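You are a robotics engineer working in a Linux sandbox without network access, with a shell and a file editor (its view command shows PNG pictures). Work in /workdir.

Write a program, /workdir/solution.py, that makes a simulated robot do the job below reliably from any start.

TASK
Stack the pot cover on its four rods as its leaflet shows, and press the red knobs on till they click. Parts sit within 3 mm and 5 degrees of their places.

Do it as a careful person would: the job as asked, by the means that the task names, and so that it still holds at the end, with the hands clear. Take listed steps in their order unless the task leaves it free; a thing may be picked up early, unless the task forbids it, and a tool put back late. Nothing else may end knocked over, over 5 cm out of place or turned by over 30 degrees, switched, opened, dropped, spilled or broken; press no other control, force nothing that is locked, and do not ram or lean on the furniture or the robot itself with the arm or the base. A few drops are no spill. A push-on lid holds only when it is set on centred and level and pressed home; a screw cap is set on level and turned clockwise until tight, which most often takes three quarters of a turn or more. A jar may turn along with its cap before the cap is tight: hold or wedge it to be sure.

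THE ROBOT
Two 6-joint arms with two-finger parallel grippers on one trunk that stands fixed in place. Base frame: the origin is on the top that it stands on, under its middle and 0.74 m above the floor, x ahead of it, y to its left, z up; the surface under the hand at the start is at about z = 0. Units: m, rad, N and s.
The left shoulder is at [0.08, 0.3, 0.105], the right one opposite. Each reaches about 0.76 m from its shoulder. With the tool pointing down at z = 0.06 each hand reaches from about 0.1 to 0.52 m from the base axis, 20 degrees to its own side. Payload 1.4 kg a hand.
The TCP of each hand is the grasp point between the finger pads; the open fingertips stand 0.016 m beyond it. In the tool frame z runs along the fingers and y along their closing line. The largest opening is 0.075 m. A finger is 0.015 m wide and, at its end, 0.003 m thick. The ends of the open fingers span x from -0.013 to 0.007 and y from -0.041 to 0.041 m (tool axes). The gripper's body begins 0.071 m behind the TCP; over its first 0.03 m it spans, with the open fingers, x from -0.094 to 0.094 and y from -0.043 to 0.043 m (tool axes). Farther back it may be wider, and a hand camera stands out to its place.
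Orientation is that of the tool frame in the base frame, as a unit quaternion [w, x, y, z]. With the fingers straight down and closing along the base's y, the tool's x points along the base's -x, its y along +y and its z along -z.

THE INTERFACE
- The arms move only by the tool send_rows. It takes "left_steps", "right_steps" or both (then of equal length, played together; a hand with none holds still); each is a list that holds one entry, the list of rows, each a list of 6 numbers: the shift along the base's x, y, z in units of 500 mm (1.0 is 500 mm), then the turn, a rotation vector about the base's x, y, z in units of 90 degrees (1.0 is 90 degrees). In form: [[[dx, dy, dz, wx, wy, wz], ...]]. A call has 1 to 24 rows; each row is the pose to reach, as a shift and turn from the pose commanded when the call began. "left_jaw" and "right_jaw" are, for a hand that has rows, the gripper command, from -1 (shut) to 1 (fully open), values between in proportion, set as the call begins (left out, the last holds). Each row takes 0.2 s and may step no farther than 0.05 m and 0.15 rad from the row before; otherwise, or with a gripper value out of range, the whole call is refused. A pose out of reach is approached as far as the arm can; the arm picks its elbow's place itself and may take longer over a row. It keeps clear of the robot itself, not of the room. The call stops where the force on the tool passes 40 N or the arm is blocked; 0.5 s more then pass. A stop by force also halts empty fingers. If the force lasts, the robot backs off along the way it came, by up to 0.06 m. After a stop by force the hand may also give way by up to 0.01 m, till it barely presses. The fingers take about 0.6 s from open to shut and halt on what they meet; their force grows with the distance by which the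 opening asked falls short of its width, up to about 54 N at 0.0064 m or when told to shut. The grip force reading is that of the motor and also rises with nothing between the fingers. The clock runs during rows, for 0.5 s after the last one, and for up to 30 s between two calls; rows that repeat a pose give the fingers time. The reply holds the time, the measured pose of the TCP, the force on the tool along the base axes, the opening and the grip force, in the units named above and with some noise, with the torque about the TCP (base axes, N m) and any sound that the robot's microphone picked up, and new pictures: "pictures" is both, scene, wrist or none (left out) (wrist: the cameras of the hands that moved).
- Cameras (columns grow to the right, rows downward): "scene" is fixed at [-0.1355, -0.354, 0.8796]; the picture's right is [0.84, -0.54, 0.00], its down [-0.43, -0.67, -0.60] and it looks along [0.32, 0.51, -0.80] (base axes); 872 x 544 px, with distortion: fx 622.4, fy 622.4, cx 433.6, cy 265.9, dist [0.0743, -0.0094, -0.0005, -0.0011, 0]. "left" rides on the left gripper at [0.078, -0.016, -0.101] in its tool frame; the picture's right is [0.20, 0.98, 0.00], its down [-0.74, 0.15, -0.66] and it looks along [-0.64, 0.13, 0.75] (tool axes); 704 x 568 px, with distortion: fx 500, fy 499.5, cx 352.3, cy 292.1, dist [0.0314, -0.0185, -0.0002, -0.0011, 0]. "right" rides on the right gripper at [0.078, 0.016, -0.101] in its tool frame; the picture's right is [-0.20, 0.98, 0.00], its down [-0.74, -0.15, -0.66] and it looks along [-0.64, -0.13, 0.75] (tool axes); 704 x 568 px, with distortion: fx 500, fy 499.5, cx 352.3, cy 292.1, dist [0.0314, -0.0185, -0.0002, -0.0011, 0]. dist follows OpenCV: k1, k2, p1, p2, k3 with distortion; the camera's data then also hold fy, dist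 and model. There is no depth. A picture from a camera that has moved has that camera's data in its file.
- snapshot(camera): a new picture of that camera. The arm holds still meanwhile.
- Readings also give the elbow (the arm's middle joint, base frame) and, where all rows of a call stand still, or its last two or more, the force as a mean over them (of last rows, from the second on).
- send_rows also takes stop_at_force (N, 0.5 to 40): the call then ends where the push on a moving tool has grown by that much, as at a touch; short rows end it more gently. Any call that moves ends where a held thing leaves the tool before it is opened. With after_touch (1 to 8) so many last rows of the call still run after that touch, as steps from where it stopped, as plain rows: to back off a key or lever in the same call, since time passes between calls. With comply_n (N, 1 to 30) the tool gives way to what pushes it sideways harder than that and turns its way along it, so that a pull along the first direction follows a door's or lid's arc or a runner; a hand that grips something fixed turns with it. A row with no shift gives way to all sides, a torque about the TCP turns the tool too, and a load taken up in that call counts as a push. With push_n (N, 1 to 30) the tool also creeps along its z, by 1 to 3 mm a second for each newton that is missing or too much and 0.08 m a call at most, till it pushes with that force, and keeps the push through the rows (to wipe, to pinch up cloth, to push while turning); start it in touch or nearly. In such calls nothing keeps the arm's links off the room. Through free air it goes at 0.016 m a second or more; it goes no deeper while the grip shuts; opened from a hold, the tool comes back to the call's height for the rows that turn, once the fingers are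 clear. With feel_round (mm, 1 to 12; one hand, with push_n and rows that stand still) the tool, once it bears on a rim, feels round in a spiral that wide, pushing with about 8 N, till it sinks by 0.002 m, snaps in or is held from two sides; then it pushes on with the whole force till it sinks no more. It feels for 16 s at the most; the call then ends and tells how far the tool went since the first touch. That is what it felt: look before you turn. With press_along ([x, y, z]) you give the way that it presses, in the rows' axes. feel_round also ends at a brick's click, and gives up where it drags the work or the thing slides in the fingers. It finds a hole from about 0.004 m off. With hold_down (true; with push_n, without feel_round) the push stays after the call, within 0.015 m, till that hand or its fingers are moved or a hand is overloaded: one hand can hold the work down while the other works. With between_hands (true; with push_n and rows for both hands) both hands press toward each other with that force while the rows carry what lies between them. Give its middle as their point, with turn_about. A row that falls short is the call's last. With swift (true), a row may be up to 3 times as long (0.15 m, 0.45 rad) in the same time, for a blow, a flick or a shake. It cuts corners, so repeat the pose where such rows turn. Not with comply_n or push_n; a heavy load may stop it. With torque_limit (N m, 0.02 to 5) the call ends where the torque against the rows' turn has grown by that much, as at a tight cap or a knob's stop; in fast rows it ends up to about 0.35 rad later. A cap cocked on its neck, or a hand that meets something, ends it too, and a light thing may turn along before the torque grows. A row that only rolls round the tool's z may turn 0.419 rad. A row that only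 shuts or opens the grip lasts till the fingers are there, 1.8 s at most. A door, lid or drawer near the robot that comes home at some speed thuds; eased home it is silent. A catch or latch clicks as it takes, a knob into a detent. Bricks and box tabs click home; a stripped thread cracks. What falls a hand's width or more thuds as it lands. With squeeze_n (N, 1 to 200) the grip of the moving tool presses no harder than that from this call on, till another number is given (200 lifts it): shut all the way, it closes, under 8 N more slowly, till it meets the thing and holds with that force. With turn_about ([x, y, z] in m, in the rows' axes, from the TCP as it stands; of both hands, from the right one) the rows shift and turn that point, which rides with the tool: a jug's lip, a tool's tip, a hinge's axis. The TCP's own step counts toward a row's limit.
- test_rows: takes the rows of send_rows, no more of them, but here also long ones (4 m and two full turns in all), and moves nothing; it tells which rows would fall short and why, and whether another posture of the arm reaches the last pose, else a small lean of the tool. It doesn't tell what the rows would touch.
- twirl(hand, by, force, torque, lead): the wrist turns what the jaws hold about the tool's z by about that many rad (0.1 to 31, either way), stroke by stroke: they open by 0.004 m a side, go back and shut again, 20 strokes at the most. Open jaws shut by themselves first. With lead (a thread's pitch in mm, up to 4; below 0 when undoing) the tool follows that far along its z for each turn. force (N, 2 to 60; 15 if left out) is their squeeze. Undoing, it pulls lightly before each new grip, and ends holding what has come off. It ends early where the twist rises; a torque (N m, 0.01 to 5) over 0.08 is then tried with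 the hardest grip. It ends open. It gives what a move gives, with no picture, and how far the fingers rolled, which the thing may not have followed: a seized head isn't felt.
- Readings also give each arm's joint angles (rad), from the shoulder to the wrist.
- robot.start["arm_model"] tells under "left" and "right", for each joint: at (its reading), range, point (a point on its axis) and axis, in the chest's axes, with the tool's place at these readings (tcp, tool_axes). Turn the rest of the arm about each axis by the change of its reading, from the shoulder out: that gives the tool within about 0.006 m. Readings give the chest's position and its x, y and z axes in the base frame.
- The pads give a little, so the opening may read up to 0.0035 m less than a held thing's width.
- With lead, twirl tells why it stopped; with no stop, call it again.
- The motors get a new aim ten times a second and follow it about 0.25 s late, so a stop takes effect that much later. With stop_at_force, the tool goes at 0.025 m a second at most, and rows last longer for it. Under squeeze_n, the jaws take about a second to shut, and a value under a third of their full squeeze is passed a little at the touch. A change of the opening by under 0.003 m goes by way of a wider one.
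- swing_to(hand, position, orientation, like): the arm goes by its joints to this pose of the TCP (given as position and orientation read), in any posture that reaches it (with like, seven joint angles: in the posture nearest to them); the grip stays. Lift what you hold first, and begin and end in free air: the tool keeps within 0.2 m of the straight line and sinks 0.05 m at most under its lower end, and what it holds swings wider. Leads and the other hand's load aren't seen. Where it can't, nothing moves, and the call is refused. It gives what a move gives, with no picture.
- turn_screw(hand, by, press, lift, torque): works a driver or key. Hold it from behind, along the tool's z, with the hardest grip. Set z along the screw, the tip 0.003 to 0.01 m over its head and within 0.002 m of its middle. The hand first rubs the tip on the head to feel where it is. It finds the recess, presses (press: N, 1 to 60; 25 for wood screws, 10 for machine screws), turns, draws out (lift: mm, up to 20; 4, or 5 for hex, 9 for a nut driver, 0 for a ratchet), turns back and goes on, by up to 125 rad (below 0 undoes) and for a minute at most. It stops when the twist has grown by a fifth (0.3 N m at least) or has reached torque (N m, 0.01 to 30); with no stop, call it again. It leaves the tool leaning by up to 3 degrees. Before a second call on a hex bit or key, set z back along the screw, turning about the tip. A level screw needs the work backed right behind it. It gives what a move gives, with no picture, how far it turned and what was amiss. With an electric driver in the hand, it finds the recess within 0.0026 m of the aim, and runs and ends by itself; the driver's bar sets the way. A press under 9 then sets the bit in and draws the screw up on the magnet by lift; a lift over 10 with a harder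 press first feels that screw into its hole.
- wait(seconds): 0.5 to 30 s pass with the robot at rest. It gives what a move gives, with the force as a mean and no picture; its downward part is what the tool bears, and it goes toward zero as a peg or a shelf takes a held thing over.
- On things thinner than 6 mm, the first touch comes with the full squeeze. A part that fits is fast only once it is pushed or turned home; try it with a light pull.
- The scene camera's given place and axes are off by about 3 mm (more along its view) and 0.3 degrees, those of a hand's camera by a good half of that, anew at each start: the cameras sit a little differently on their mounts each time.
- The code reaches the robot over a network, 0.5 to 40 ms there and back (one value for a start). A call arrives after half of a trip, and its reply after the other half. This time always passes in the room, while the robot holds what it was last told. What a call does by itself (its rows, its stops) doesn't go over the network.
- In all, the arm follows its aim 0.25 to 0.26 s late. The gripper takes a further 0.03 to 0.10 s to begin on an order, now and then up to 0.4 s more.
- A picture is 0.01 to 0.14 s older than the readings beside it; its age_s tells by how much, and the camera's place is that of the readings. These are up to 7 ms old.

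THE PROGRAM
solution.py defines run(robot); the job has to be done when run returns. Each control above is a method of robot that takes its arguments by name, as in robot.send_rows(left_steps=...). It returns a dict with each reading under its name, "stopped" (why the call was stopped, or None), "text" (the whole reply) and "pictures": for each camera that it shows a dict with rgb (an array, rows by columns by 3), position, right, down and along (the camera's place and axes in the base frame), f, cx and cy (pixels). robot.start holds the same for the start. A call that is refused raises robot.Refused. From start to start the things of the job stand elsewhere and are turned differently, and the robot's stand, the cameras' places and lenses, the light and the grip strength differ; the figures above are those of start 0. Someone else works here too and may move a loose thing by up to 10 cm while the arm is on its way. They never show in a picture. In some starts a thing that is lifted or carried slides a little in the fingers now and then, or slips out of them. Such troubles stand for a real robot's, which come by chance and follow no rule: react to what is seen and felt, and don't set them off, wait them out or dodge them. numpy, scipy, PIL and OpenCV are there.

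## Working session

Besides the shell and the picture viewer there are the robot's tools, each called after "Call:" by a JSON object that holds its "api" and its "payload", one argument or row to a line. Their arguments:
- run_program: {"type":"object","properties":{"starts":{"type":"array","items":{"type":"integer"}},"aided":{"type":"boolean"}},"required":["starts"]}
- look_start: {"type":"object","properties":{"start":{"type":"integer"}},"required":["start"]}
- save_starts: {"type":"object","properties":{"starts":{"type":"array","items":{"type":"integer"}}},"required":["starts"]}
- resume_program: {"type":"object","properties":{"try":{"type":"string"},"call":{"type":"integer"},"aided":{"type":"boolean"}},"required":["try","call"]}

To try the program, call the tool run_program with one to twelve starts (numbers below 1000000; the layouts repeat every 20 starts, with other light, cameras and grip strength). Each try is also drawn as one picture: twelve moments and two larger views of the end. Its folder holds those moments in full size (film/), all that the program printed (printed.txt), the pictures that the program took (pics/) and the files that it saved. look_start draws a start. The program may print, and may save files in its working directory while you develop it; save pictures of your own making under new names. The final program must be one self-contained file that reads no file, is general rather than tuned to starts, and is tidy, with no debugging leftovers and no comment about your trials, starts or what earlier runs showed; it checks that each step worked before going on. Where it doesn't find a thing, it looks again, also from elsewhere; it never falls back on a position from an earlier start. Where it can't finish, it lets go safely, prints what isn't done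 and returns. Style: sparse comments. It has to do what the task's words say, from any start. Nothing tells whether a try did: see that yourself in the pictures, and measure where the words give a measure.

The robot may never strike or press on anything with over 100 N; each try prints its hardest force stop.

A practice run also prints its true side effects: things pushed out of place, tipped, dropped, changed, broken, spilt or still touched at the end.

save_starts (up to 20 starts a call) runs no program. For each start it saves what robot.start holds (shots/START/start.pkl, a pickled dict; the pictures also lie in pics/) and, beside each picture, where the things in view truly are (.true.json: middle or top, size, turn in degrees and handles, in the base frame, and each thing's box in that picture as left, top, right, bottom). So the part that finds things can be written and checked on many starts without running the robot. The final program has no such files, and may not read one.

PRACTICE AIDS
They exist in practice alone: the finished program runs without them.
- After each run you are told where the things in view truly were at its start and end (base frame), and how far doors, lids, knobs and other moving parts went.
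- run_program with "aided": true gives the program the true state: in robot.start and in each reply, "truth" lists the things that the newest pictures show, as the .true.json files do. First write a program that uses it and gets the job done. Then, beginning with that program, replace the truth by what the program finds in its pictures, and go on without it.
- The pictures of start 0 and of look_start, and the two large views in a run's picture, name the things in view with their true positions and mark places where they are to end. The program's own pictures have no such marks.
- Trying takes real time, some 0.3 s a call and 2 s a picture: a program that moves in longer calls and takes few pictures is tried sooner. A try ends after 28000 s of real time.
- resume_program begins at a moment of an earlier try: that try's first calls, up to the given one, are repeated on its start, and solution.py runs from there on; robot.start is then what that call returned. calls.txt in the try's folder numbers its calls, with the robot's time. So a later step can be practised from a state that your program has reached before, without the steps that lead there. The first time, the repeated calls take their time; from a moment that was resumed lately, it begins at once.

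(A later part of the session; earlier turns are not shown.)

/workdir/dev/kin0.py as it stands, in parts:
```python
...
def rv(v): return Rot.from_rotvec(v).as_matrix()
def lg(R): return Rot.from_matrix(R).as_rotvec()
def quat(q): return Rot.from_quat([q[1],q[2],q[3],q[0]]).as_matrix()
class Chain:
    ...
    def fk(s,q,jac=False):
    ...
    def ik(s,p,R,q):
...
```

```bash
cd /workdir; ls runs/002_start0 runs/002_start0/pics | head -30; head -34 runs/002_start0/printed.txt | cut -c1-600; head -5 runs/002_start0/calls.txt
```

```text
runs/002_start0:
calls.txt
film
film.png
log.pkl
pics
printed.txt
solution.py

runs/002_start0/pics:
000_left.json
000_left.png
000_right.json
000_right.png
000_scene.json
000_scene.png
005_left.json
005_left.png
006_left.json
006_left.png
008_left.json
008_left.png
009_left.json
009_left.png
011_left.json
011_left.png
012_left.json
012_left.png
014_left.json
014_left.png
/workdir/runs/002_start0 ['Refused', 'start']
time_s: 0.8
left_position: [0.3978, 0.2977, 0.134]
left_orientation: [-0.001, 0.0, 1.0, -0.002]
left_force: [-0.4, 0.2, -0.6]
left_mean force: [-0.2, 0.02, -0.14]
left_torque: [0.01, -0.01, 0.01]
left_gripper_width: 0.075
left_finger_force: 0.1
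left_joint angles: [0.005, 0.436, 0.0, 1.257, 1.45, 1.567, 0.005]
left_elbow: [0.1922, 0.2989, 0.344]
right_position: [0.3975, -0.2981, 0.1317]
right_orientation: [-0.001, 0.001, 1.0, 0.001]
right_force: [0.6, -0.3, -0.8]
right_mean force: [-0.58, 0.2, -0.37]
right_torque: [0.01, 0.0, 0.01]
right_gripper_width: 0.075
right_finger_force: 0.0
right_joint angles: [0.003, 0.435, 0.0, 1.267, 1.443, 1.569, 0.007]
right_elbow: [0.1911, -0.2989, 0.3439]
left joints allow a turn about the tool's z of: [2.094, -2.094]
chest position: [-0.0001, -0.0002, 0.1049]
chest axes: [[1.0, 0.0, 0.0], [0.0, 1.0, 0.0], [0.0, 0.0, 1.0]]
['stopped', 'text', 'time_s', 'left_position', 'left_orientation', 'left_force', 'left_mean force', 'left_torque', 'left_gripper_width', 'left_finger_force', 'left_joint angles', 'left_elbow', 'right_position', 'right_orientation', 'right_force', 'right_mean force', 'right_torque', 'right_gripper_width', 'right_finger_force', 'right_joint angles', 'right_elbow', "left joints allow a turn about the tool's z of", 'chest position', 'chest axes', 'truth', 'pictures']
{'stopped': None, 'text': 'left hand would fall short: row 1 (row 1: joint 4 at its end (1 is at the shoulder); short by 0.18 m and 0.0 rad; no clear posture reaches the last pose from here)', 'left hand would fall short': 'row 1 (row 1: joint 4 at its end (1 is at the shoulder); short by 0.18 m and 0.0 rad; no clear posture reaches the last pose from here)', 'truth': [{'name': 'yellow slat', 'centre': [0.337, 0.317, 0.027], 'size': [0.16, 0.028, 0.03], 'yaw': -137.0, 'tilt': 0, 'foot_top_z': [0.012, 0.042]}, {'name': 'yellow slat', 'centre': [0.434, -0.162, 0.027], 'size': [0.16, 0.028, 0.03]
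{'stopped': None, 'text': 'every row is in reach', 'every row is in reach': '', 'truth': [{'name': 'yellow slat', 'centre': [0.337, 0.317, 0.027], 'size': [0.16, 0.028, 0.03], 'yaw': -137.0, 'tilt': 0, 'foot_top_z': [0.012, 0.042]}, {'name': 'yellow slat', 'centre': [0.434, -0.162, 0.027], 'size': [0.16, 0.028, 0.03], 'yaw': -10.0, 'tilt': 0, 'foot_top_z': [0.012, 0.042]}, {'name': 'blue slat', 'centre': [0.44, 0.449, 0.027], 'size': [0.16, 0.028, 0.03], 'yaw': -175.0, 'tilt': 0, 'foot_top_z': [0.012, 0.042]}, {'name': 'blue slat', 'centre': [0.156, -0.073, 0.023], 'size': [0.16, 0.028, 0.03],
1 None [-0.2609 -0.7807  0.8858] [-0.0931 -0.1924 -0.163 ] [ 0.0045 -0.0016 -0.002   0.0011  0.0001  0.0015] [0.8, -0.7, 2.4] 6.3
2 None [ 0.347   0.2976 -0.0036] [ 0.0658 -0.4864  0.0942] [ 0.0003 -0.0054  0.0025 -0.0069  0.0029  0.0026] [0.7, 0.4, 1.7] 10.6
3 None [-0.0619 -0.5632 -0.6129] [ 0.083  -0.1144 -0.1557] [ 0.006  -0.0004  0.0009 -0.0023  0.0057  0.0036] [-0.4, 1.4, -2.0] 17.0
4 None [ 1.7295  0.6756 -1.0239] [ 0.3393  0.1338 -0.0212] [-0.0029  0.0056 -0.0024  0.0008  0.0036 -0.0041] [-1.0, 0.7, -1.6] 20.4
5 None [ 0.995  -0.0861  0.006 ] [ 0.089  -0.0668  0.0568] [-0.0007  0.0021 -0.0014 -0.0033  0.0015  0.0014] [2.3, -0.7, 1.3] 26.6
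6 None [-0.2099 -0.6293 -0.5103] [-0.0429  0.0962 -0.0622] [ 0.0004  0.0031 -0.0017  0.0006 -0.0025 -0.0012] [1.2, -0.4, 0.6] 32.6
7 None [ 0.7011  0.7423 -0.1417] [ 0.0236 -0.202  -0.1402] [-0.0038 -0.0017  0.0019 -0.0022 -0.0012 -0.0066] [0.9, -1.4, 1.1] 38.8
8 None [-0.6532  1.0312  0.8946] [ 0.0942 -0.0046  0.0656] [-0.0016 -0.0028 -0.0016  0.0066  0.003  -0.001 ] [-3.4, 0.7, -2.7] 41.6
1 0.8 s send_rows
2 0.8 s test_rows
3 0.8 s test_rows
4 1.9 s send_rows
5 3.9 s send_rows
```

View /workdir/runs/002_start0/film.png

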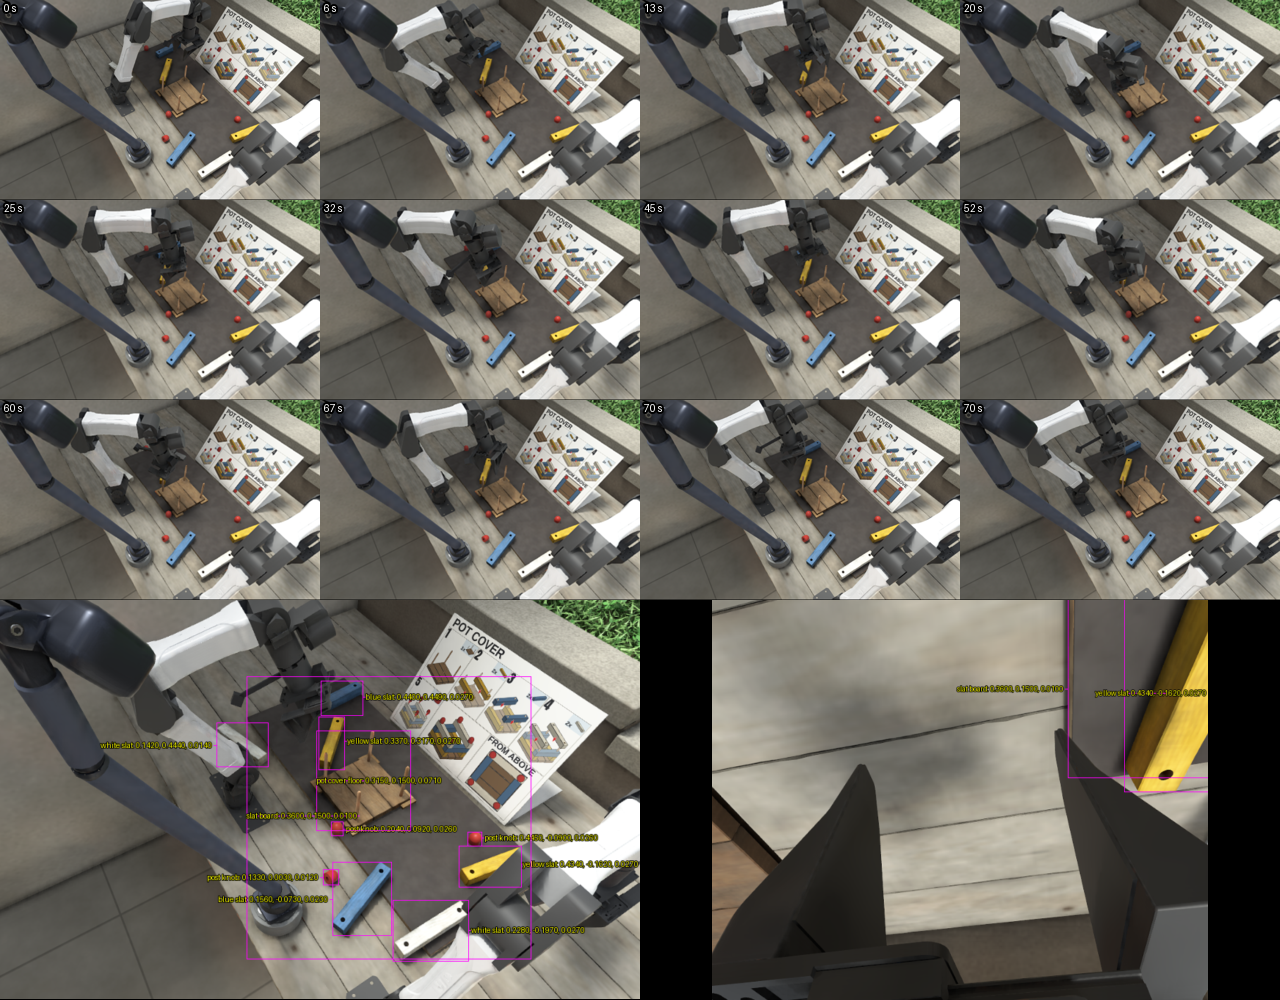

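```bash
cd /workdir; cat > dev/u.py <<'EOF'
import numpy as np, cv2, pickle, json, glob, sys, os
sys.path.insert(0,'/workdir/dev')
np.set_printoptions(precision=4,suppress=True,linewidth=200)
def montage(ims,cols,path,scale=1):
    h=max(i.shape[0] for i in ims);w=max(i.shape[1] for i in ims)
    rows=(len(ims)+cols-1)//cols
    M=np.zeros((rows*h,cols*w,3),np.uint8)
    for k,i in enumerate(ims):
        if i.ndim==2: i=np.dstack([i]*3)
        M[k//cols*h:k//cols*h+i.shape[0],k%cols*w:k%cols*w+i.shape[1]]=i
    if scale!=1: M=cv2.resize(M,None,fx=scale,fy=scale,interpolation=cv2.INTER_AREA if scale<1 else cv2.INTER_CUBIC)
    cv2.imwrite(path,M[:,:,::-1])
def camRT(p):
    R=np.array([p['right'],p['down'],p['along']]).T
    u,_,v=np.linalg.svd(R); return u@v,np.array(p['position'])
def proj(p,X,R=None,t=None):
    if R is None: R,t=camRT(p)
    Y=(np.asarray(X)-t)@R
    x=Y[...,0]/Y[...,2];y=Y[...,1]/Y[...,2];k1,k2,p1,p2,k3=p['dist']
    r=x*x+y*y;g=1+k1*r+k2*r*r
    return np.stack([p['f']*(x*g+2*p1*x*y+p2*(r+2*x*x))+p['cx'],p['fy']*(y*g+p1*(r+2*y*y)+2*p2*x*y)+p['cy']],-1)
def line(im,a,b,c=(0,255,0)):
    if np.abs(np.r_[a,b]).max()<5000: cv2.line(im,tuple(int(round(v*16)) for v in a),tuple(int(round(v*16)) for v in b),c,1,cv2.LINE_AA,4)
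EOF
cat > dev/t1.py <<'EOF'
from u import *
st,log=pickle.load(open('runs/002_start0/log.pkl','rb'))
ims=[]
for l in log:
    p=l['r']['pictures'].get('left')
    if p is None: continue
    im=p['rgb'].copy()
    C=np.array([[1,1],[1,-1],[-1,-1],[-1,1]])
    for i in range(4):
        a=proj(p,np.r_[C[i]*0.08+[0.315,0.15],0.024]);b=proj(p,np.r_[C[i-1]*0.08+[0.315,0.15],0.024]);line(im,a,b)
        a=proj(p,np.r_[C[i]*0.064+[0.315,0.15],0.024]);b=proj(p,np.r_[C[i]*0.064+[0.315,0.15],0.131]);line(im,a,b)
    ims.append(im)
montage(ims[:12],4,'pics/a.png',0.6)
EOF
python3 dev/t1.py
```

```text
(no output)
```

View /workdir/pics/a.png

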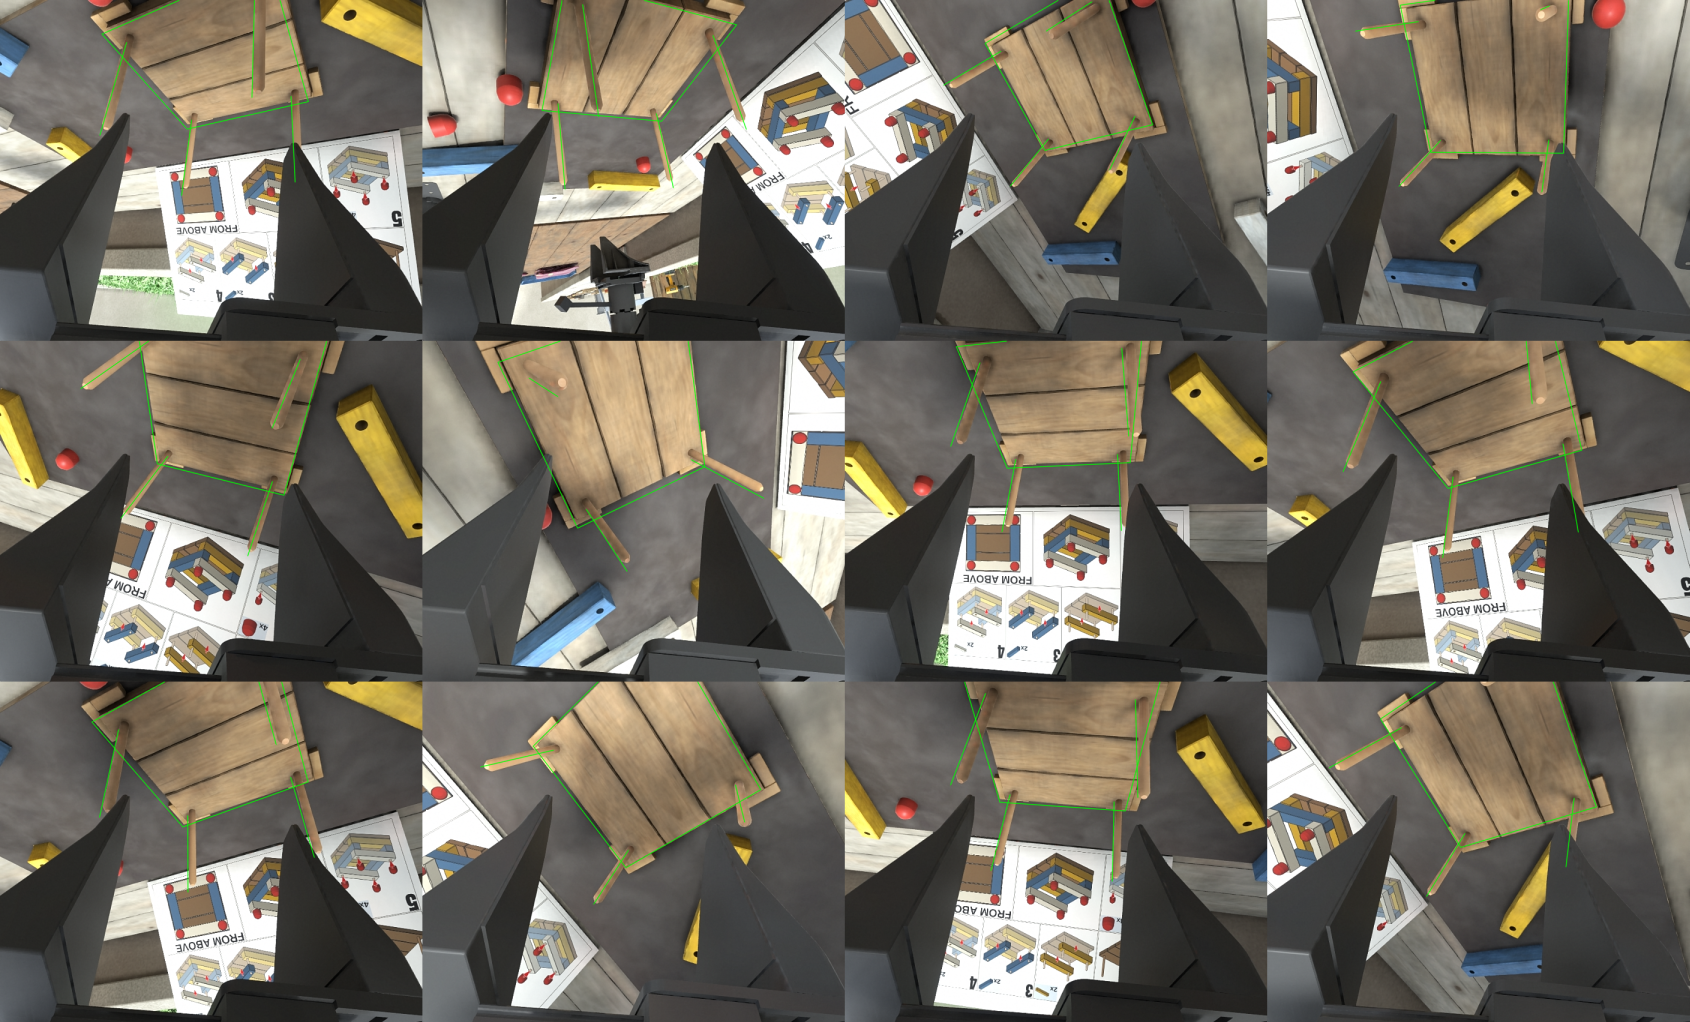

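```bash
cd /workdir; cat > dev/t2.py <<'EOF'
from u import *
st,log=pickle.load(open('runs/002_start0/log.pkl','rb'))
P=[l['r']['pictures']['left'] for l in log if l['r']['pictures'].get('left') is not None]
montage([P[3]['rgb'][:330,130:630],P[5]['rgb'][60:390,80:580]],2,'pics/a.png',1.8)
EOF
python3 dev/t2.py
```

```text
(no output)
```

View /workdir/pics/a.png

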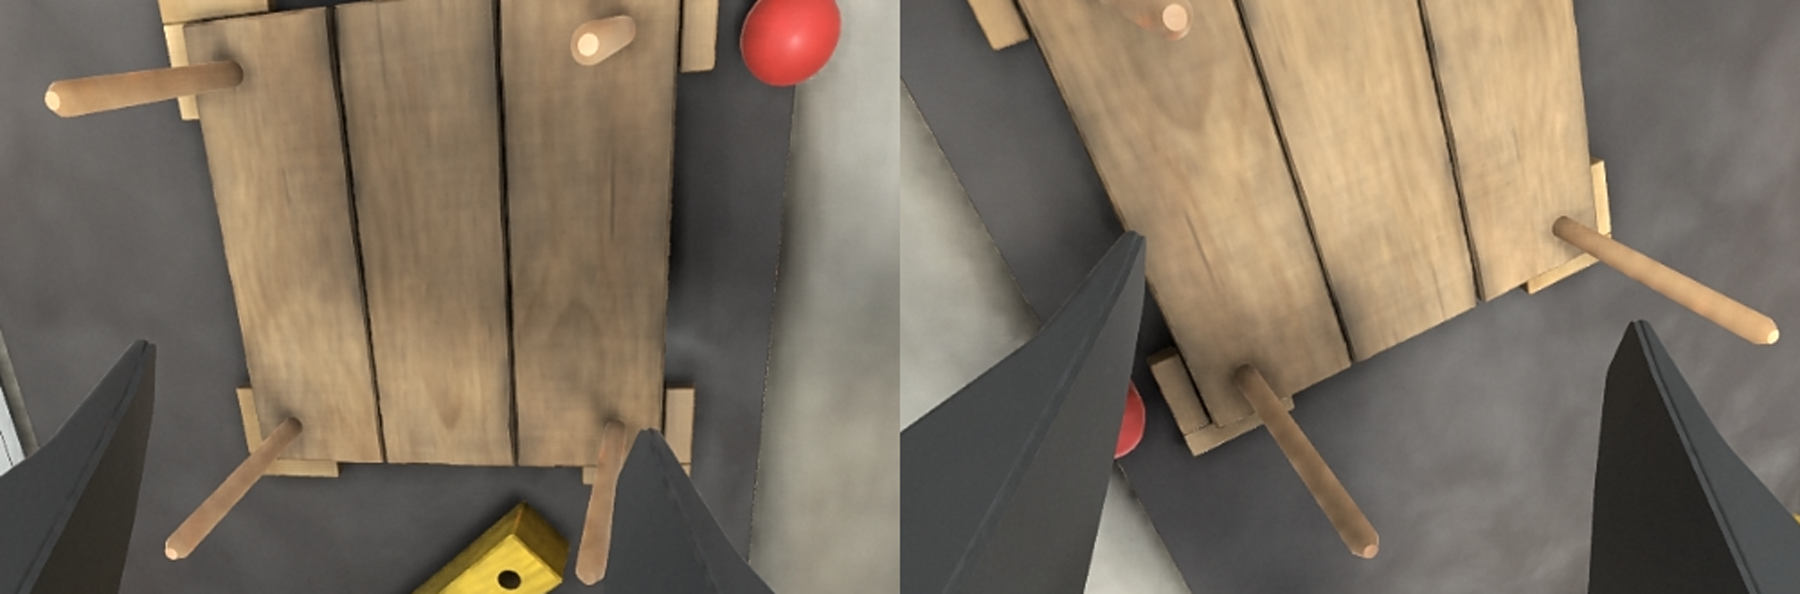

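```bash
cd /workdir; cat > dev/t3.py <<'EOF'
from u import *
from kin0 import rv,lg
from scipy.optimize import least_squares
from scipy import ndimage as ni
st,log=pickle.load(open('runs/002_start0/log.pkl','rb'))
L=[l for l in log if l['r']['pictures'].get('left') is not None]
P=[l['r']['pictures']['left'] for l in L]
mx=np.percentile(np.array([p['rgb'].max(2) for p in P]),90,axis=0)
mask=np.zeros(mx.shape,np.uint8)
cv2.fillPoly(mask,[np.array([[0,385],[130,280],[200,182],[222,182],[215,270],[160,530],[345,540],[365,490],[450,490],[460,290],[482,230],[500,230],[560,330],[670,430],[704,500],[704,568],[0,568]])],1)
C=np.array([[1,1],[1,-1],[-1,-1],[-1,1]]);O=np.array([0.315,0.15,0])
names='top rod r tipz tipr g bo bl bz ox oy yaw boardz'.split()
G=np.array([0.024,0.064,0.004,0.131,0.0022,0.0267,0.091,0.055,0.02,0,0,0,0.012])
def model(G,c):
    top,rod,r,tz,tr,g,bo,bl,bz,ox,oy,yaw,boz=G
    S=[]
    def seg(a,b,n,kind=0,fix=False):
        a=np.array(a,float);b=np.array(b,float)
        if not fix:
            R=rv([0,0,yaw]);a=R@a+[ox,oy,0];b=R@b+[ox,oy,0]
        f=(np.arange(n)+.5)/n
        S.append(np.c_[O+a+f[:,None]*(b-a),np.tile((b-a)/np.linalg.norm(b-a),(n,1)),np.full(n,kind)])
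    c=c-O
    for i in range(4):
        seg([*C[i]*.08,top],[*C[i-1]*.08,top],30)
        d=c[:2]-C[i]*rod;D=np.linalg.norm(d);d/=D;n=np.array([-d[1],d[0]]);s=min(r/D,.99)
        for sg in(-1,1):
            e=C[i]*rod+r*(d*s+sg*n*np.sqrt(1-s*s))
            seg([*e,top+.003],[*e,tz-.006],25)
        for a in np.arange(8)*np.pi/4:
            u=np.array([np.cos(a),np.sin(a)]);v=np.array([-u[1],u[0]])*1e-4
            seg([*(C[i]*rod+tr*u-v),tz],[*(C[i]*rod+tr*u+v),tz],1)
        seg([*C[i]*[bo,bo],bz],[*C[i]*[bo,bl],bz],6,fix=True);seg([*C[i]*[bo,bo],bz],[*C[i]*[bl,bo],bz],6,fix=True)
        seg([*C[i]*[.082,bl],bz],[*C[i]*[bo,bl],bz],2,fix=True);seg([*C[i]*[bl,.082],bz],[*C[i]*[bl,bo],bz],2,fix=True)
        seg([*(C[i]*[.16,.38]+[.045,0]),boz],[*(C[i-1]*[.16,.38]+[.045,0]),boz],40,fix=True)
    for sg in(-1,1): seg([sg*g,-.08,top],[sg*g,.08,top],30,1)
    return np.vstack(S)
def measure(p,R,t,M,rad):
    im=cv2.GaussianBlur(p['rgb'].astype(np.float32),(0,0),0.7)
    uv=proj(p,M[:,:3],R,t);tg=proj(p,M[:,:3]+M[:,3:6]*1e-4,R,t)-uv;tg/=np.linalg.norm(tg,axis=1)[:,None];n=tg[:,::-1]*[1,-1]
    Y=(M[:,:3]-t)@R
    ok=(uv>3).all(1)&(uv<[700,564]).all(1)&(np.hypot(Y[:,0],Y[:,1])<1.1*Y[:,2])
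    ok[ok]=mask[uv[ok,1].astype(int),uv[ok,0].astype(int)]==0
    idx=np.flatnonzero(ok);uv,tg,n=uv[ok],tg[ok],n[ok]
    s=np.arange(-rad-3,rad+3.01,.5)
    pr=0
    for k in(-1,0,1):
        g=(uv[:,None]+n[:,None]*s[:,None]+k*tg[:,None]).astype(np.float32)
        pr=pr+cv2.remap(im,g[...,0],g[...,1],cv2.INTER_CUBIC,borderMode=cv2.BORDER_REPLICATE)/3
    e=np.linalg.norm(pr[:,2:]-pr[:,:-2],axis=2);e=np.pad(e,((0,0),(1,1)))
    ridge=ni.gaussian_filter1d(pr.sum(2),3,axis=1,order=2)*10
    e=np.where(M[idx,6:7]==1,ridge,e)
    w=e*np.exp(-.5*(s/rad)**2)*(np.abs(s)<=rad)*(e>=np.roll(e,1,1))*(e>=np.roll(e,-1,1))
    j=w.argmax(1).clip(1,len(s)-2);i=np.arange(len(j))
    a,b,c=e[i,j-1],e[i,j],e[i,j+1]
    off=s[j]+.25*(a-c)/np.minimum(a-2*b+c,-1e-6)
    g=w[i,j]>6
    return idx[g],(uv+n*off[:,None])[g],n[g]
def pose(p,x):
    R,t=camRT(p);return rv(x[3:])@R,t+x[:3]
def res(p,x,G,m):
    R,t=pose(p,x);return ((proj(p,model(G,t)[m[0],:3],R,t)-m[1])*m[2]).sum(1)
X=np.zeros((len(P),6))
for rad,geo in[(20,0),(14,0),(10,0),(7,0),(6,1),(5,1),(4,1),(3,1),(2,1),(2,1)]:
    ms=[measure(p,*pose(p,x),model(G,pose(p,x)[1]),rad) for p,x in zip(P,X)]
    for it in range(4):
        n=6*len(P)+len(G);H=np.zeros((n,n));b=np.zeros(n);allr=[]
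        for k,p in enumerate(P):
            r=res(p,X[k],G,ms[k]);allr.append(r)
            Jx=[(res(p,X[k]+e*1e-6,G,ms[k])-r)/1e-6 for e in np.eye(6)]
            Jg=[(res(p,X[k],G+e*1e-6,ms[k])-r)/1e-6 if geo else 0*r for e in np.eye(len(G))]
            Jm=np.array(Jx+Jg).T;w=1/(1+(r/(rad/6))**2)
            ix=np.r_[6*k:6*k+6,n-len(G):n]
            H[np.ix_(ix,ix)]+=Jm.T@(Jm*w[:,None]);b[ix]+=Jm.T@(w*r)
        d=-np.linalg.solve(H+np.eye(n)*100,b);X+=d[:-len(G)].reshape(-1,6);G=G+d[-len(G):]
    print(rad,np.median(np.abs(np.concatenate(allr))),dict(zip(names,np.round(G*1000,2).tolist())))
for x,r in zip(X,allr): print(x[:3]*1000,np.degrees(x[3:]),len(r),np.median(abs(r)).round(2))
pickle.dump((X,G),open('dev/t3.pkl','wb'))
ims=[]
for k in(0,3,5,9):
    p=P[k];im=cv2.resize(p['rgb'],None,fx=2,fy=2,interpolation=cv2.INTER_CUBIC)
    R,t=pose(p,X[k])
    for u in proj(p,model(G,t)[ms[k][0],:3],R,t): cv2.circle(im,tuple((u*2+.5).round().astype(int)),1,(0,255,0),-1)
    ims.append(im[:720,150:1250])
montage(ims,2,'pics/a.png',.8)
EOF
time python3 dev/t3.py
```

```text
20 1.539465777127282 {'top': 24.0, 'rod': 64.0, 'r': 4.0, 'tipz': 131.0, 'tipr': 2.2, 'g': 26.7, 'bo': 91.0, 'bl': 55.0, 'bz': 20.0, 'ox': 0.0, 'oy': 0.0, 'yaw': 0.0, 'boardz': 12.0}
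14 0.6311448995848838 {'top': 24.0, 'rod': 64.0, 'r': 4.0, 'tipz': 131.0, 'tipr': 2.2, 'g': 26.7, 'bo': 91.0, 'bl': 55.0, 'bz': 20.0, 'ox': 0.0, 'oy': 0.0, 'yaw': 0.0, 'boardz': 12.0}
10 0.48520599010703974 {'top': 24.0, 'rod': 64.0, 'r': 4.0, 'tipz': 131.0, 'tipr': 2.2, 'g': 26.7, 'bo': 91.0, 'bl': 55.0, 'bz': 20.0, 'ox': 0.0, 'oy': 0.0, 'yaw': 0.0, 'boardz': 12.0}
7 0.4091207500345044 {'top': 24.0, 'rod': 64.0, 'r': 4.0, 'tipz': 131.0, 'tipr': 2.2, 'g': 26.7, 'bo': 91.0, 'bl': 55.0, 'bz': 20.0, 'ox': 0.0, 'oy': 0.0, 'yaw': 0.0, 'boardz': 12.0}
6 0.3077527610619594 {'top': 24.38, 'rod': 64.07, 'r': 4.0, 'tipz': 129.98, 'tipr': 1.62, 'g': 26.83, 'bo': 90.69, 'bl': 54.94, 'bz': 16.98, 'ox': 0.08, 'oy': -0.04, 'yaw': -0.51, 'boardz': 11.6}
5 0.2874118223977794 {'top': 24.46, 'rod': 64.08, 'r': 4.01, 'tipz': 128.96, 'tipr': 1.42, 'g': 26.83, 'bo': 90.71, 'bl': 54.96, 'bz': 16.93, 'ox': 0.08, 'oy': -0.02, 'yaw': -0.61, 'boardz': 11.44}
4 0.26253507953683103 {'top': 24.49, 'rod': 64.09, 'r': 4.01, 'tipz': 128.2, 'tipr': 1.86, 'g': 26.84, 'bo': 90.73, 'bl': 55.78, 'bz': 16.97, 'ox': 0.06, 'oy': -0.01, 'yaw': -0.42, 'boardz': 11.14}
3 0.22235211846780983 {'top': 24.61, 'rod': 64.11, 'r': 4.02, 'tipz': 128.05, 'tipr': 1.97, 'g': 26.85, 'bo': 90.76, 'bl': 56.15, 'bz': 17.07, 'ox': 0.04, 'oy': 0.0, 'yaw': -0.27, 'boardz': 10.89}
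2 0.19913722921882823 {'top': 24.63, 'rod': 64.13, 'r': 4.02, 'tipz': 128.01, 'tipr': 1.99, 'g': 26.86, 'bo': 90.79, 'bl': 56.26, 'bz': 17.05, 'ox': 0.02, 'oy': 0.02, 'yaw': -0.3, 'boardz': 9.93}
2 0.1756761911101305 {'top': 24.62, 'rod': 64.12, 'r': 4.03, 'tipz': 128.0, 'tipr': 1.99, 'g': 26.85, 'bo': 90.75, 'bl': 56.33, 'bz': 17.08, 'ox': 0.06, 'oy': -0.0, 'yaw': -0.16, 'boardz': 9.23}
[-5.2744 -1.6815 -3.0234] [-0.9592 -1.5229  0.1805] 421 0.21
[-5.1008  0.7416 -0.9714] [-0.3386 -1.88    0.3578] 454 0.19
[-5.6864 -1.7687  1.6935] [-1.0695 -1.1038  0.4359] 478 0.18
[-5.185  -1.3044  1.5247] [-0.4841 -1.4137  0.3226] 407 0.14
[-5.2752 -1.3363 -2.9332] [-0.1854 -1.7328  0.3016] 388 0.18
[-7.2659 -0.0542 -3.3508] [-1.8062 -0.867   0.3468] 361 0.14
[-6.2194 -2.7137 -2.9584] [-1.074  -1.4105  0.1933] 398 0.17
[-5.7191 -2.15   -3.1096] [-0.8396 -1.6082  0.256 ] 388 0.15
[-6.1683 -2.712  -3.2764] [-1.1483 -1.3895  0.2606] 397 0.17
[-5.4939 -1.4777 -1.7517] [ 0.0634 -1.6456  0.1963] 368 0.19
[-5.8279 -2.948  -2.2251] [-1.1478 -1.227   0.3882] 404 0.21
[-5.247  -1.8668  0.2719] [-0.5129 -1.4609  0.3221] 361 0.17
[-6.0014 -2.8466 -3.218 ] [-1.2643 -1.212   0.3944] 381 0.22
[-6.3873 -2.1413 -3.6076] [-1.1742 -1.5404  0.2061] 352 0.16
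[-5.6316 -1.8646 -3.4226] [-0.9772 -1.5731  0.1893] 396 0.18
[-5.2487 -0.4636 -0.6116] [-0.851  -1.6502  0.2393] 414 0.13
[-5.0771 -2.0796 -2.2651] [-0.7416 -1.5311  0.5496] 394 0.18
[-7.2179 -0.0488 -2.5598] [-1.7041 -0.9668  0.3811] 385 0.13
[-6.0161 -2.4681 -2.0466] [-0.8779 -1.4379  0.2246] 433 0.21
[-6.2588 -0.9177 -3.2143] [-1.3536 -1.4179  0.4285] 368 0.16
[-6.23   -3.0238 -3.701 ] [-1.3543 -1.1932  0.463 ] 395 0.19
[-5.6835 -1.4665 -3.2247] [-1.1917 -1.4353  0.3282] 390 0.23
[-5.6569 -1.1409 -2.0481] [-0.0713 -1.6771  0.2306] 375 0.18
[-4.8883 -0.2754 -2.879 ] [-0.2281 -1.8195  0.2809] 443 0.21
real	0m40.197s
user	0m39.990s
sys	0m0.190s
```

View /workdir/pics/a.png

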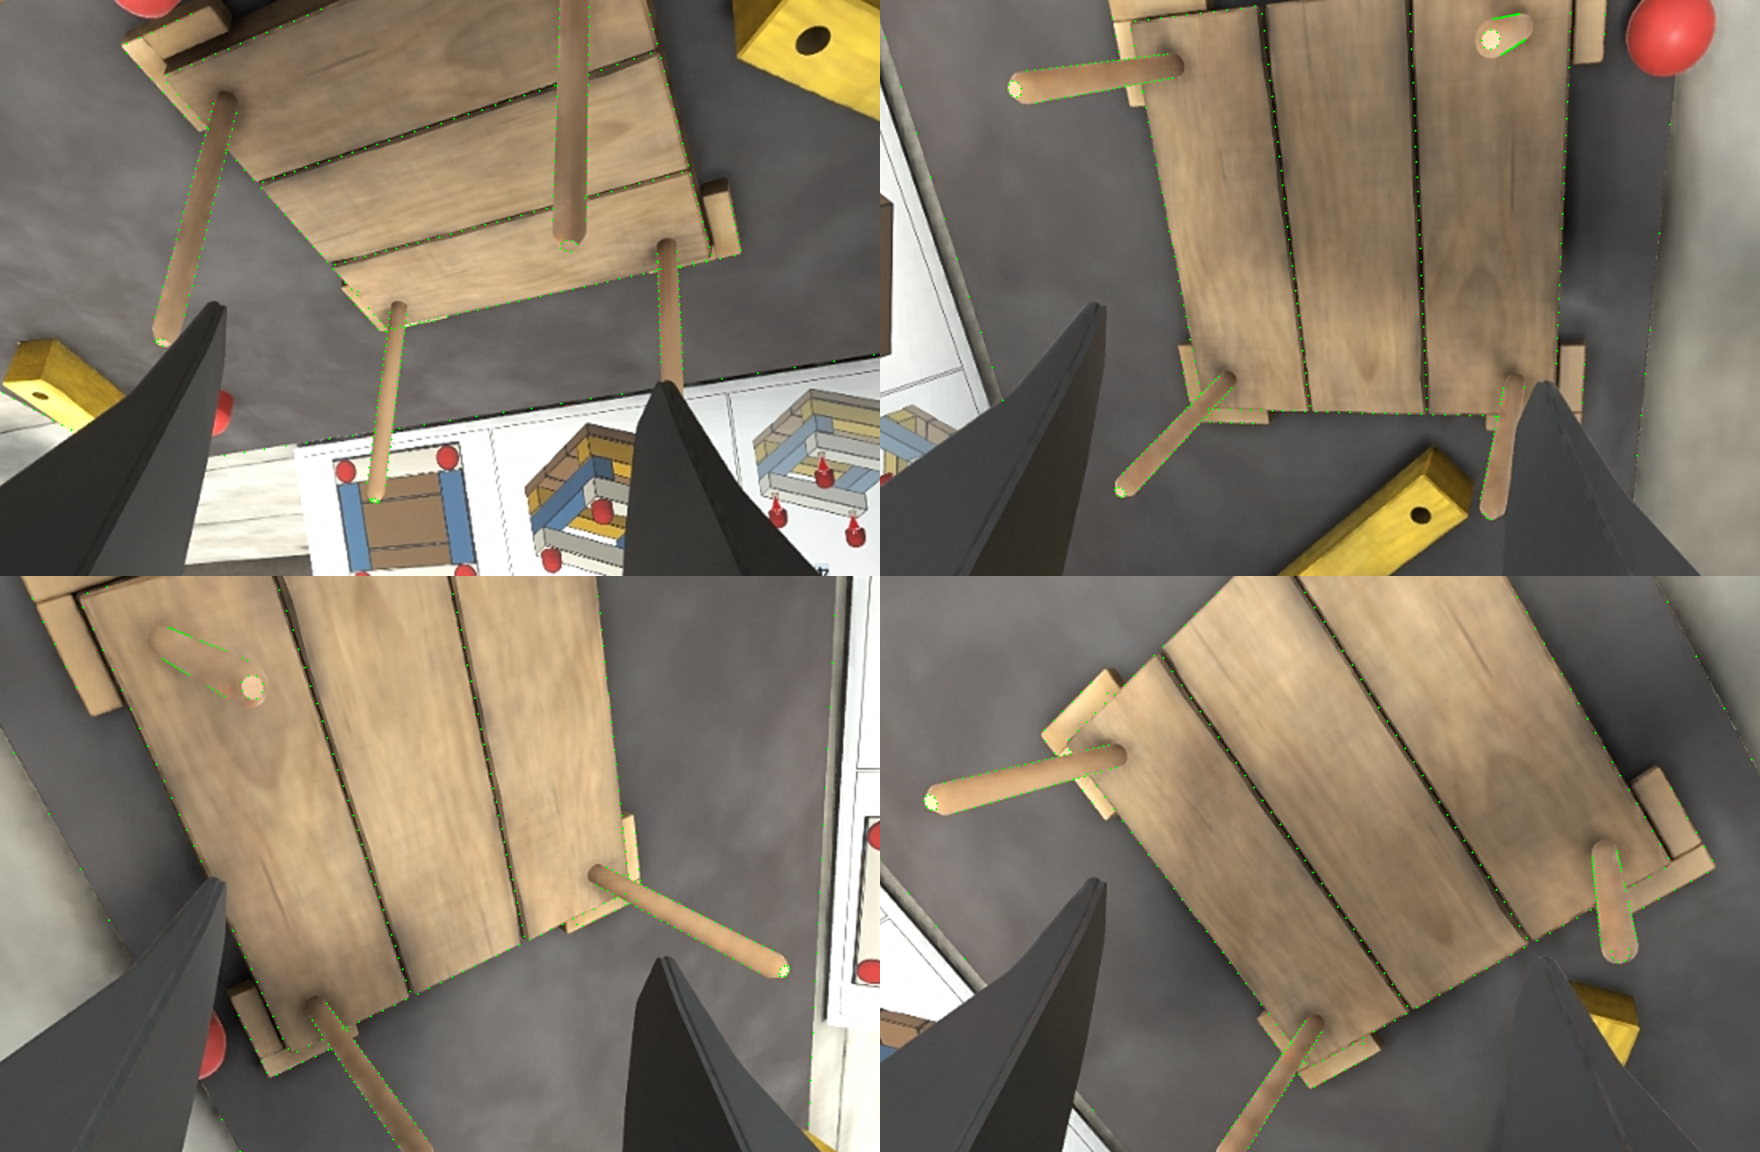

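```bash
cd /workdir; sed -i 's/^G=np.array.*/G=np.array([0.028,0.064,0.004,0.131,0.002,0.0268,0.0907,0.0563,0.02,0,0,0,0.012])/' dev/t3.py; python3 dev/t3.py | sed -n 10p; cat > dev/t4.py <<'EOF'
from u import *
from kin0 import *
from scipy.optimize import least_squares
st,log=pickle.load(open('runs/002_start0/log.pkl','rb'))
X,G=pickle.load(open('dev/t3.pkl','rb'))
c=Chain(st['arm_model']['left'])
D=[];k=0
for i,l in enumerate(log):
    p=l['r']['pictures'].get('left')
    if p is None: continue
    r=l['r'];q=np.array(r['left_joint angles'])[J];q0=np.array(log[i-1]['r']['left_joint angles'])[J]
    R,t=camRT(p);a,B,Jm=c.fk(q,True)
    qc,_=c.ik(l['cp'],l['cR'],q)
    qb,_=c.ik(l['cp']*.9+.1*log[i-1]['cp'],rv(.1*lg(log[i-1]['cR']@l['cR'].T))@l['cR'],q)
    Rr=quat(r['left_orientation']);pr=np.array(r['left_position'])
    if k<8: print((a-pr)*1000,np.degrees(lg(B@Rr.T)),Rr.T@(t-pr)*1000,np.degrees(lg(Rr.T@R)))
    D.append(dict(q=q,R=R,t=t,x=X[k],J=Jm,a=a,B=B,sg=np.sign(qc-qb)));k+=1
def design(d,use):
    Jc=d['J'].copy();Jc[:3]+=np.cross(Jc[3:].T,d['t']-d['a']).T
    cols=[]
    Jg=d['J'][:3]+np.cross(d['J'][3:].T,d['B']@[0,0,-0.13]).T
    tau=Jg[2]
    if 'o' in use: cols.append(Jc*0.03)
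    if 'm' in use: cols.append(np.kron(np.diag([0.002,0.003]),d['B']))
    if 'M' in use: cols.append(np.kron(np.diag([0.01,0.05]),d['B']))
    if 'b' in use: cols.append(np.diag([.003]*3+[.01]*3))
    if 'g' in use: cols.append(Jc*tau*0.1)
    if 's' in use: cols.append(Jc*np.tanh(tau/0.005)*0.005)
    if 'd' in use: cols.append(Jc*d['sg']*0.005)
    return np.hstack(cols)
W=np.array([1/.0002]*3+[1/.001]*3)
for use in['o','M','Mb','om','omb','ombg','ombs','ombd','ombgs','ombgd','ombgsd','oMbgsd']:
    A=np.vstack([design(d,use)*W[:,None] for d in D]);y=np.concatenate([d['x']*W for d in D])
    s=np.linalg.solve(A.T@A+np.eye(A.shape[1]),A.T@y)
    r=(y-A@s).reshape(-1,6)/W
    print(use,np.sqrt((r**2).mean(0))*1000)
    if use in('ombg','ombgsd'): print(s.reshape(-1,6).round(2))
EOF
python3 dev/t4.py
```

```text
2 0.1706244349183193 {'top': 27.78, 'rod': 64.11, 'r': 4.03, 'tipz': 131.17, 'tipr': 1.99, 'g': 26.85, 'bo': 90.73, 'bl': 56.39, 'bz': 20.28, 'ox': 0.08, 'oy': -0.02, 'yaw': -0.15, 'boardz': 12.31}
[-0.2925  0.1261 -0.1377] [ 0.0011  0.0868 -0.0174] [  77.9594  -15.673  -100.6553] [-34.3627 -27.9401  74.7028]
[0.3887 0.0495 0.5775] [-0.0066 -0.0331  0.08  ] [  78.0667  -15.6658 -100.5001] [-34.3198 -27.9048  74.692 ]
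[0.116  0.0311 0.55  ] [-0.0018 -0.1268  0.1287] [  77.5493  -15.9245 -100.363 ] [-34.4314 -28.0237  74.6298]
[-0.3766  0.1405  0.1201] [-0.0111 -0.0598  0.0252] [  77.2466  -15.8191 -100.4897] [-34.3378 -27.9781  74.6415]
[ 0.3056  0.1128 -0.0857] [-0.051  -0.0743  0.0775] [  77.8212  -15.3333 -100.5185] [-34.384  -28.0112  74.6252]
[ 0.1401 -0.0436  0.1107] [ 0.1048  0.0932 -0.052 ] [  78.0521  -16.013  -100.4301] [-34.2297 -27.9951  74.6928]
[-0.219  -0.1186 -0.0033] [-0.0463  0.1189 -0.0238] [  77.542   -15.6973 -100.7649] [-34.2875 -27.9203  74.7171]
[-0.2047  0.5406  0.0084] [0.1238 0.0124 0.0122] [  77.9914  -15.8591 -100.537 ] [-34.3767 -27.8934  74.7307]
o [0.8312 1.6279 0.7028 2.9562 4.666  1.8512]
M [ 3.1386  2.1235  1.4245 13.6815 15.2196  5.6057]
Mb [0.7121 0.5073 1.3788 6.9949 4.1524 2.2525]
om [0.6355 0.4811 0.7848 1.5965 4.0564 2.2737]
omb [0.2208 0.2273 0.2273 0.8729 0.8275 1.9152]
ombg [0.1927 0.1875 0.1613 0.7864 0.692  1.6692]
[[ 0.14 -0.46  0.36 -1.    0.03  0.07]
 [ 0.43 -0.61 -0.78 -0.82  0.54  0.13]
 [-2.03  0.1   0.47 -0.05  0.24  0.72]
 [ 0.   -0.25  0.19 -0.79 -1.07 -0.39]]
ombs [0.2209 0.2305 0.2176 0.7834 0.8212 1.7293]
ombd [0.1802 0.1884 0.1686 0.7196 0.6698 1.3369]
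ombgs [0.1952 0.1892 0.1617 0.7702 0.7031 1.6474]
ombgd [0.1713 0.1655 0.1583 0.6423 0.5297 1.299 ]
ombgsd [0.1725 0.1682 0.1576 0.6112 0.5331 1.2872]
[[ 0.1  -0.34  0.26 -0.9   0.01  0.09]
 [ 0.42 -0.55 -1.02 -0.84  0.14  0.11]
 [-2.07  0.08  0.09 -0.06  0.14  0.58]
 [ 0.   -0.18  0.22 -0.71 -0.67  0.05]
 [ 0.    0.06 -0.04  0.04 -0.09  0.02]
 [-0.27 -0.03 -0.02 -0.05 -0.18 -0.1 ]]
oMbgsd [0.1743 0.1663 0.157  0.618  0.5222 1.2879]
```

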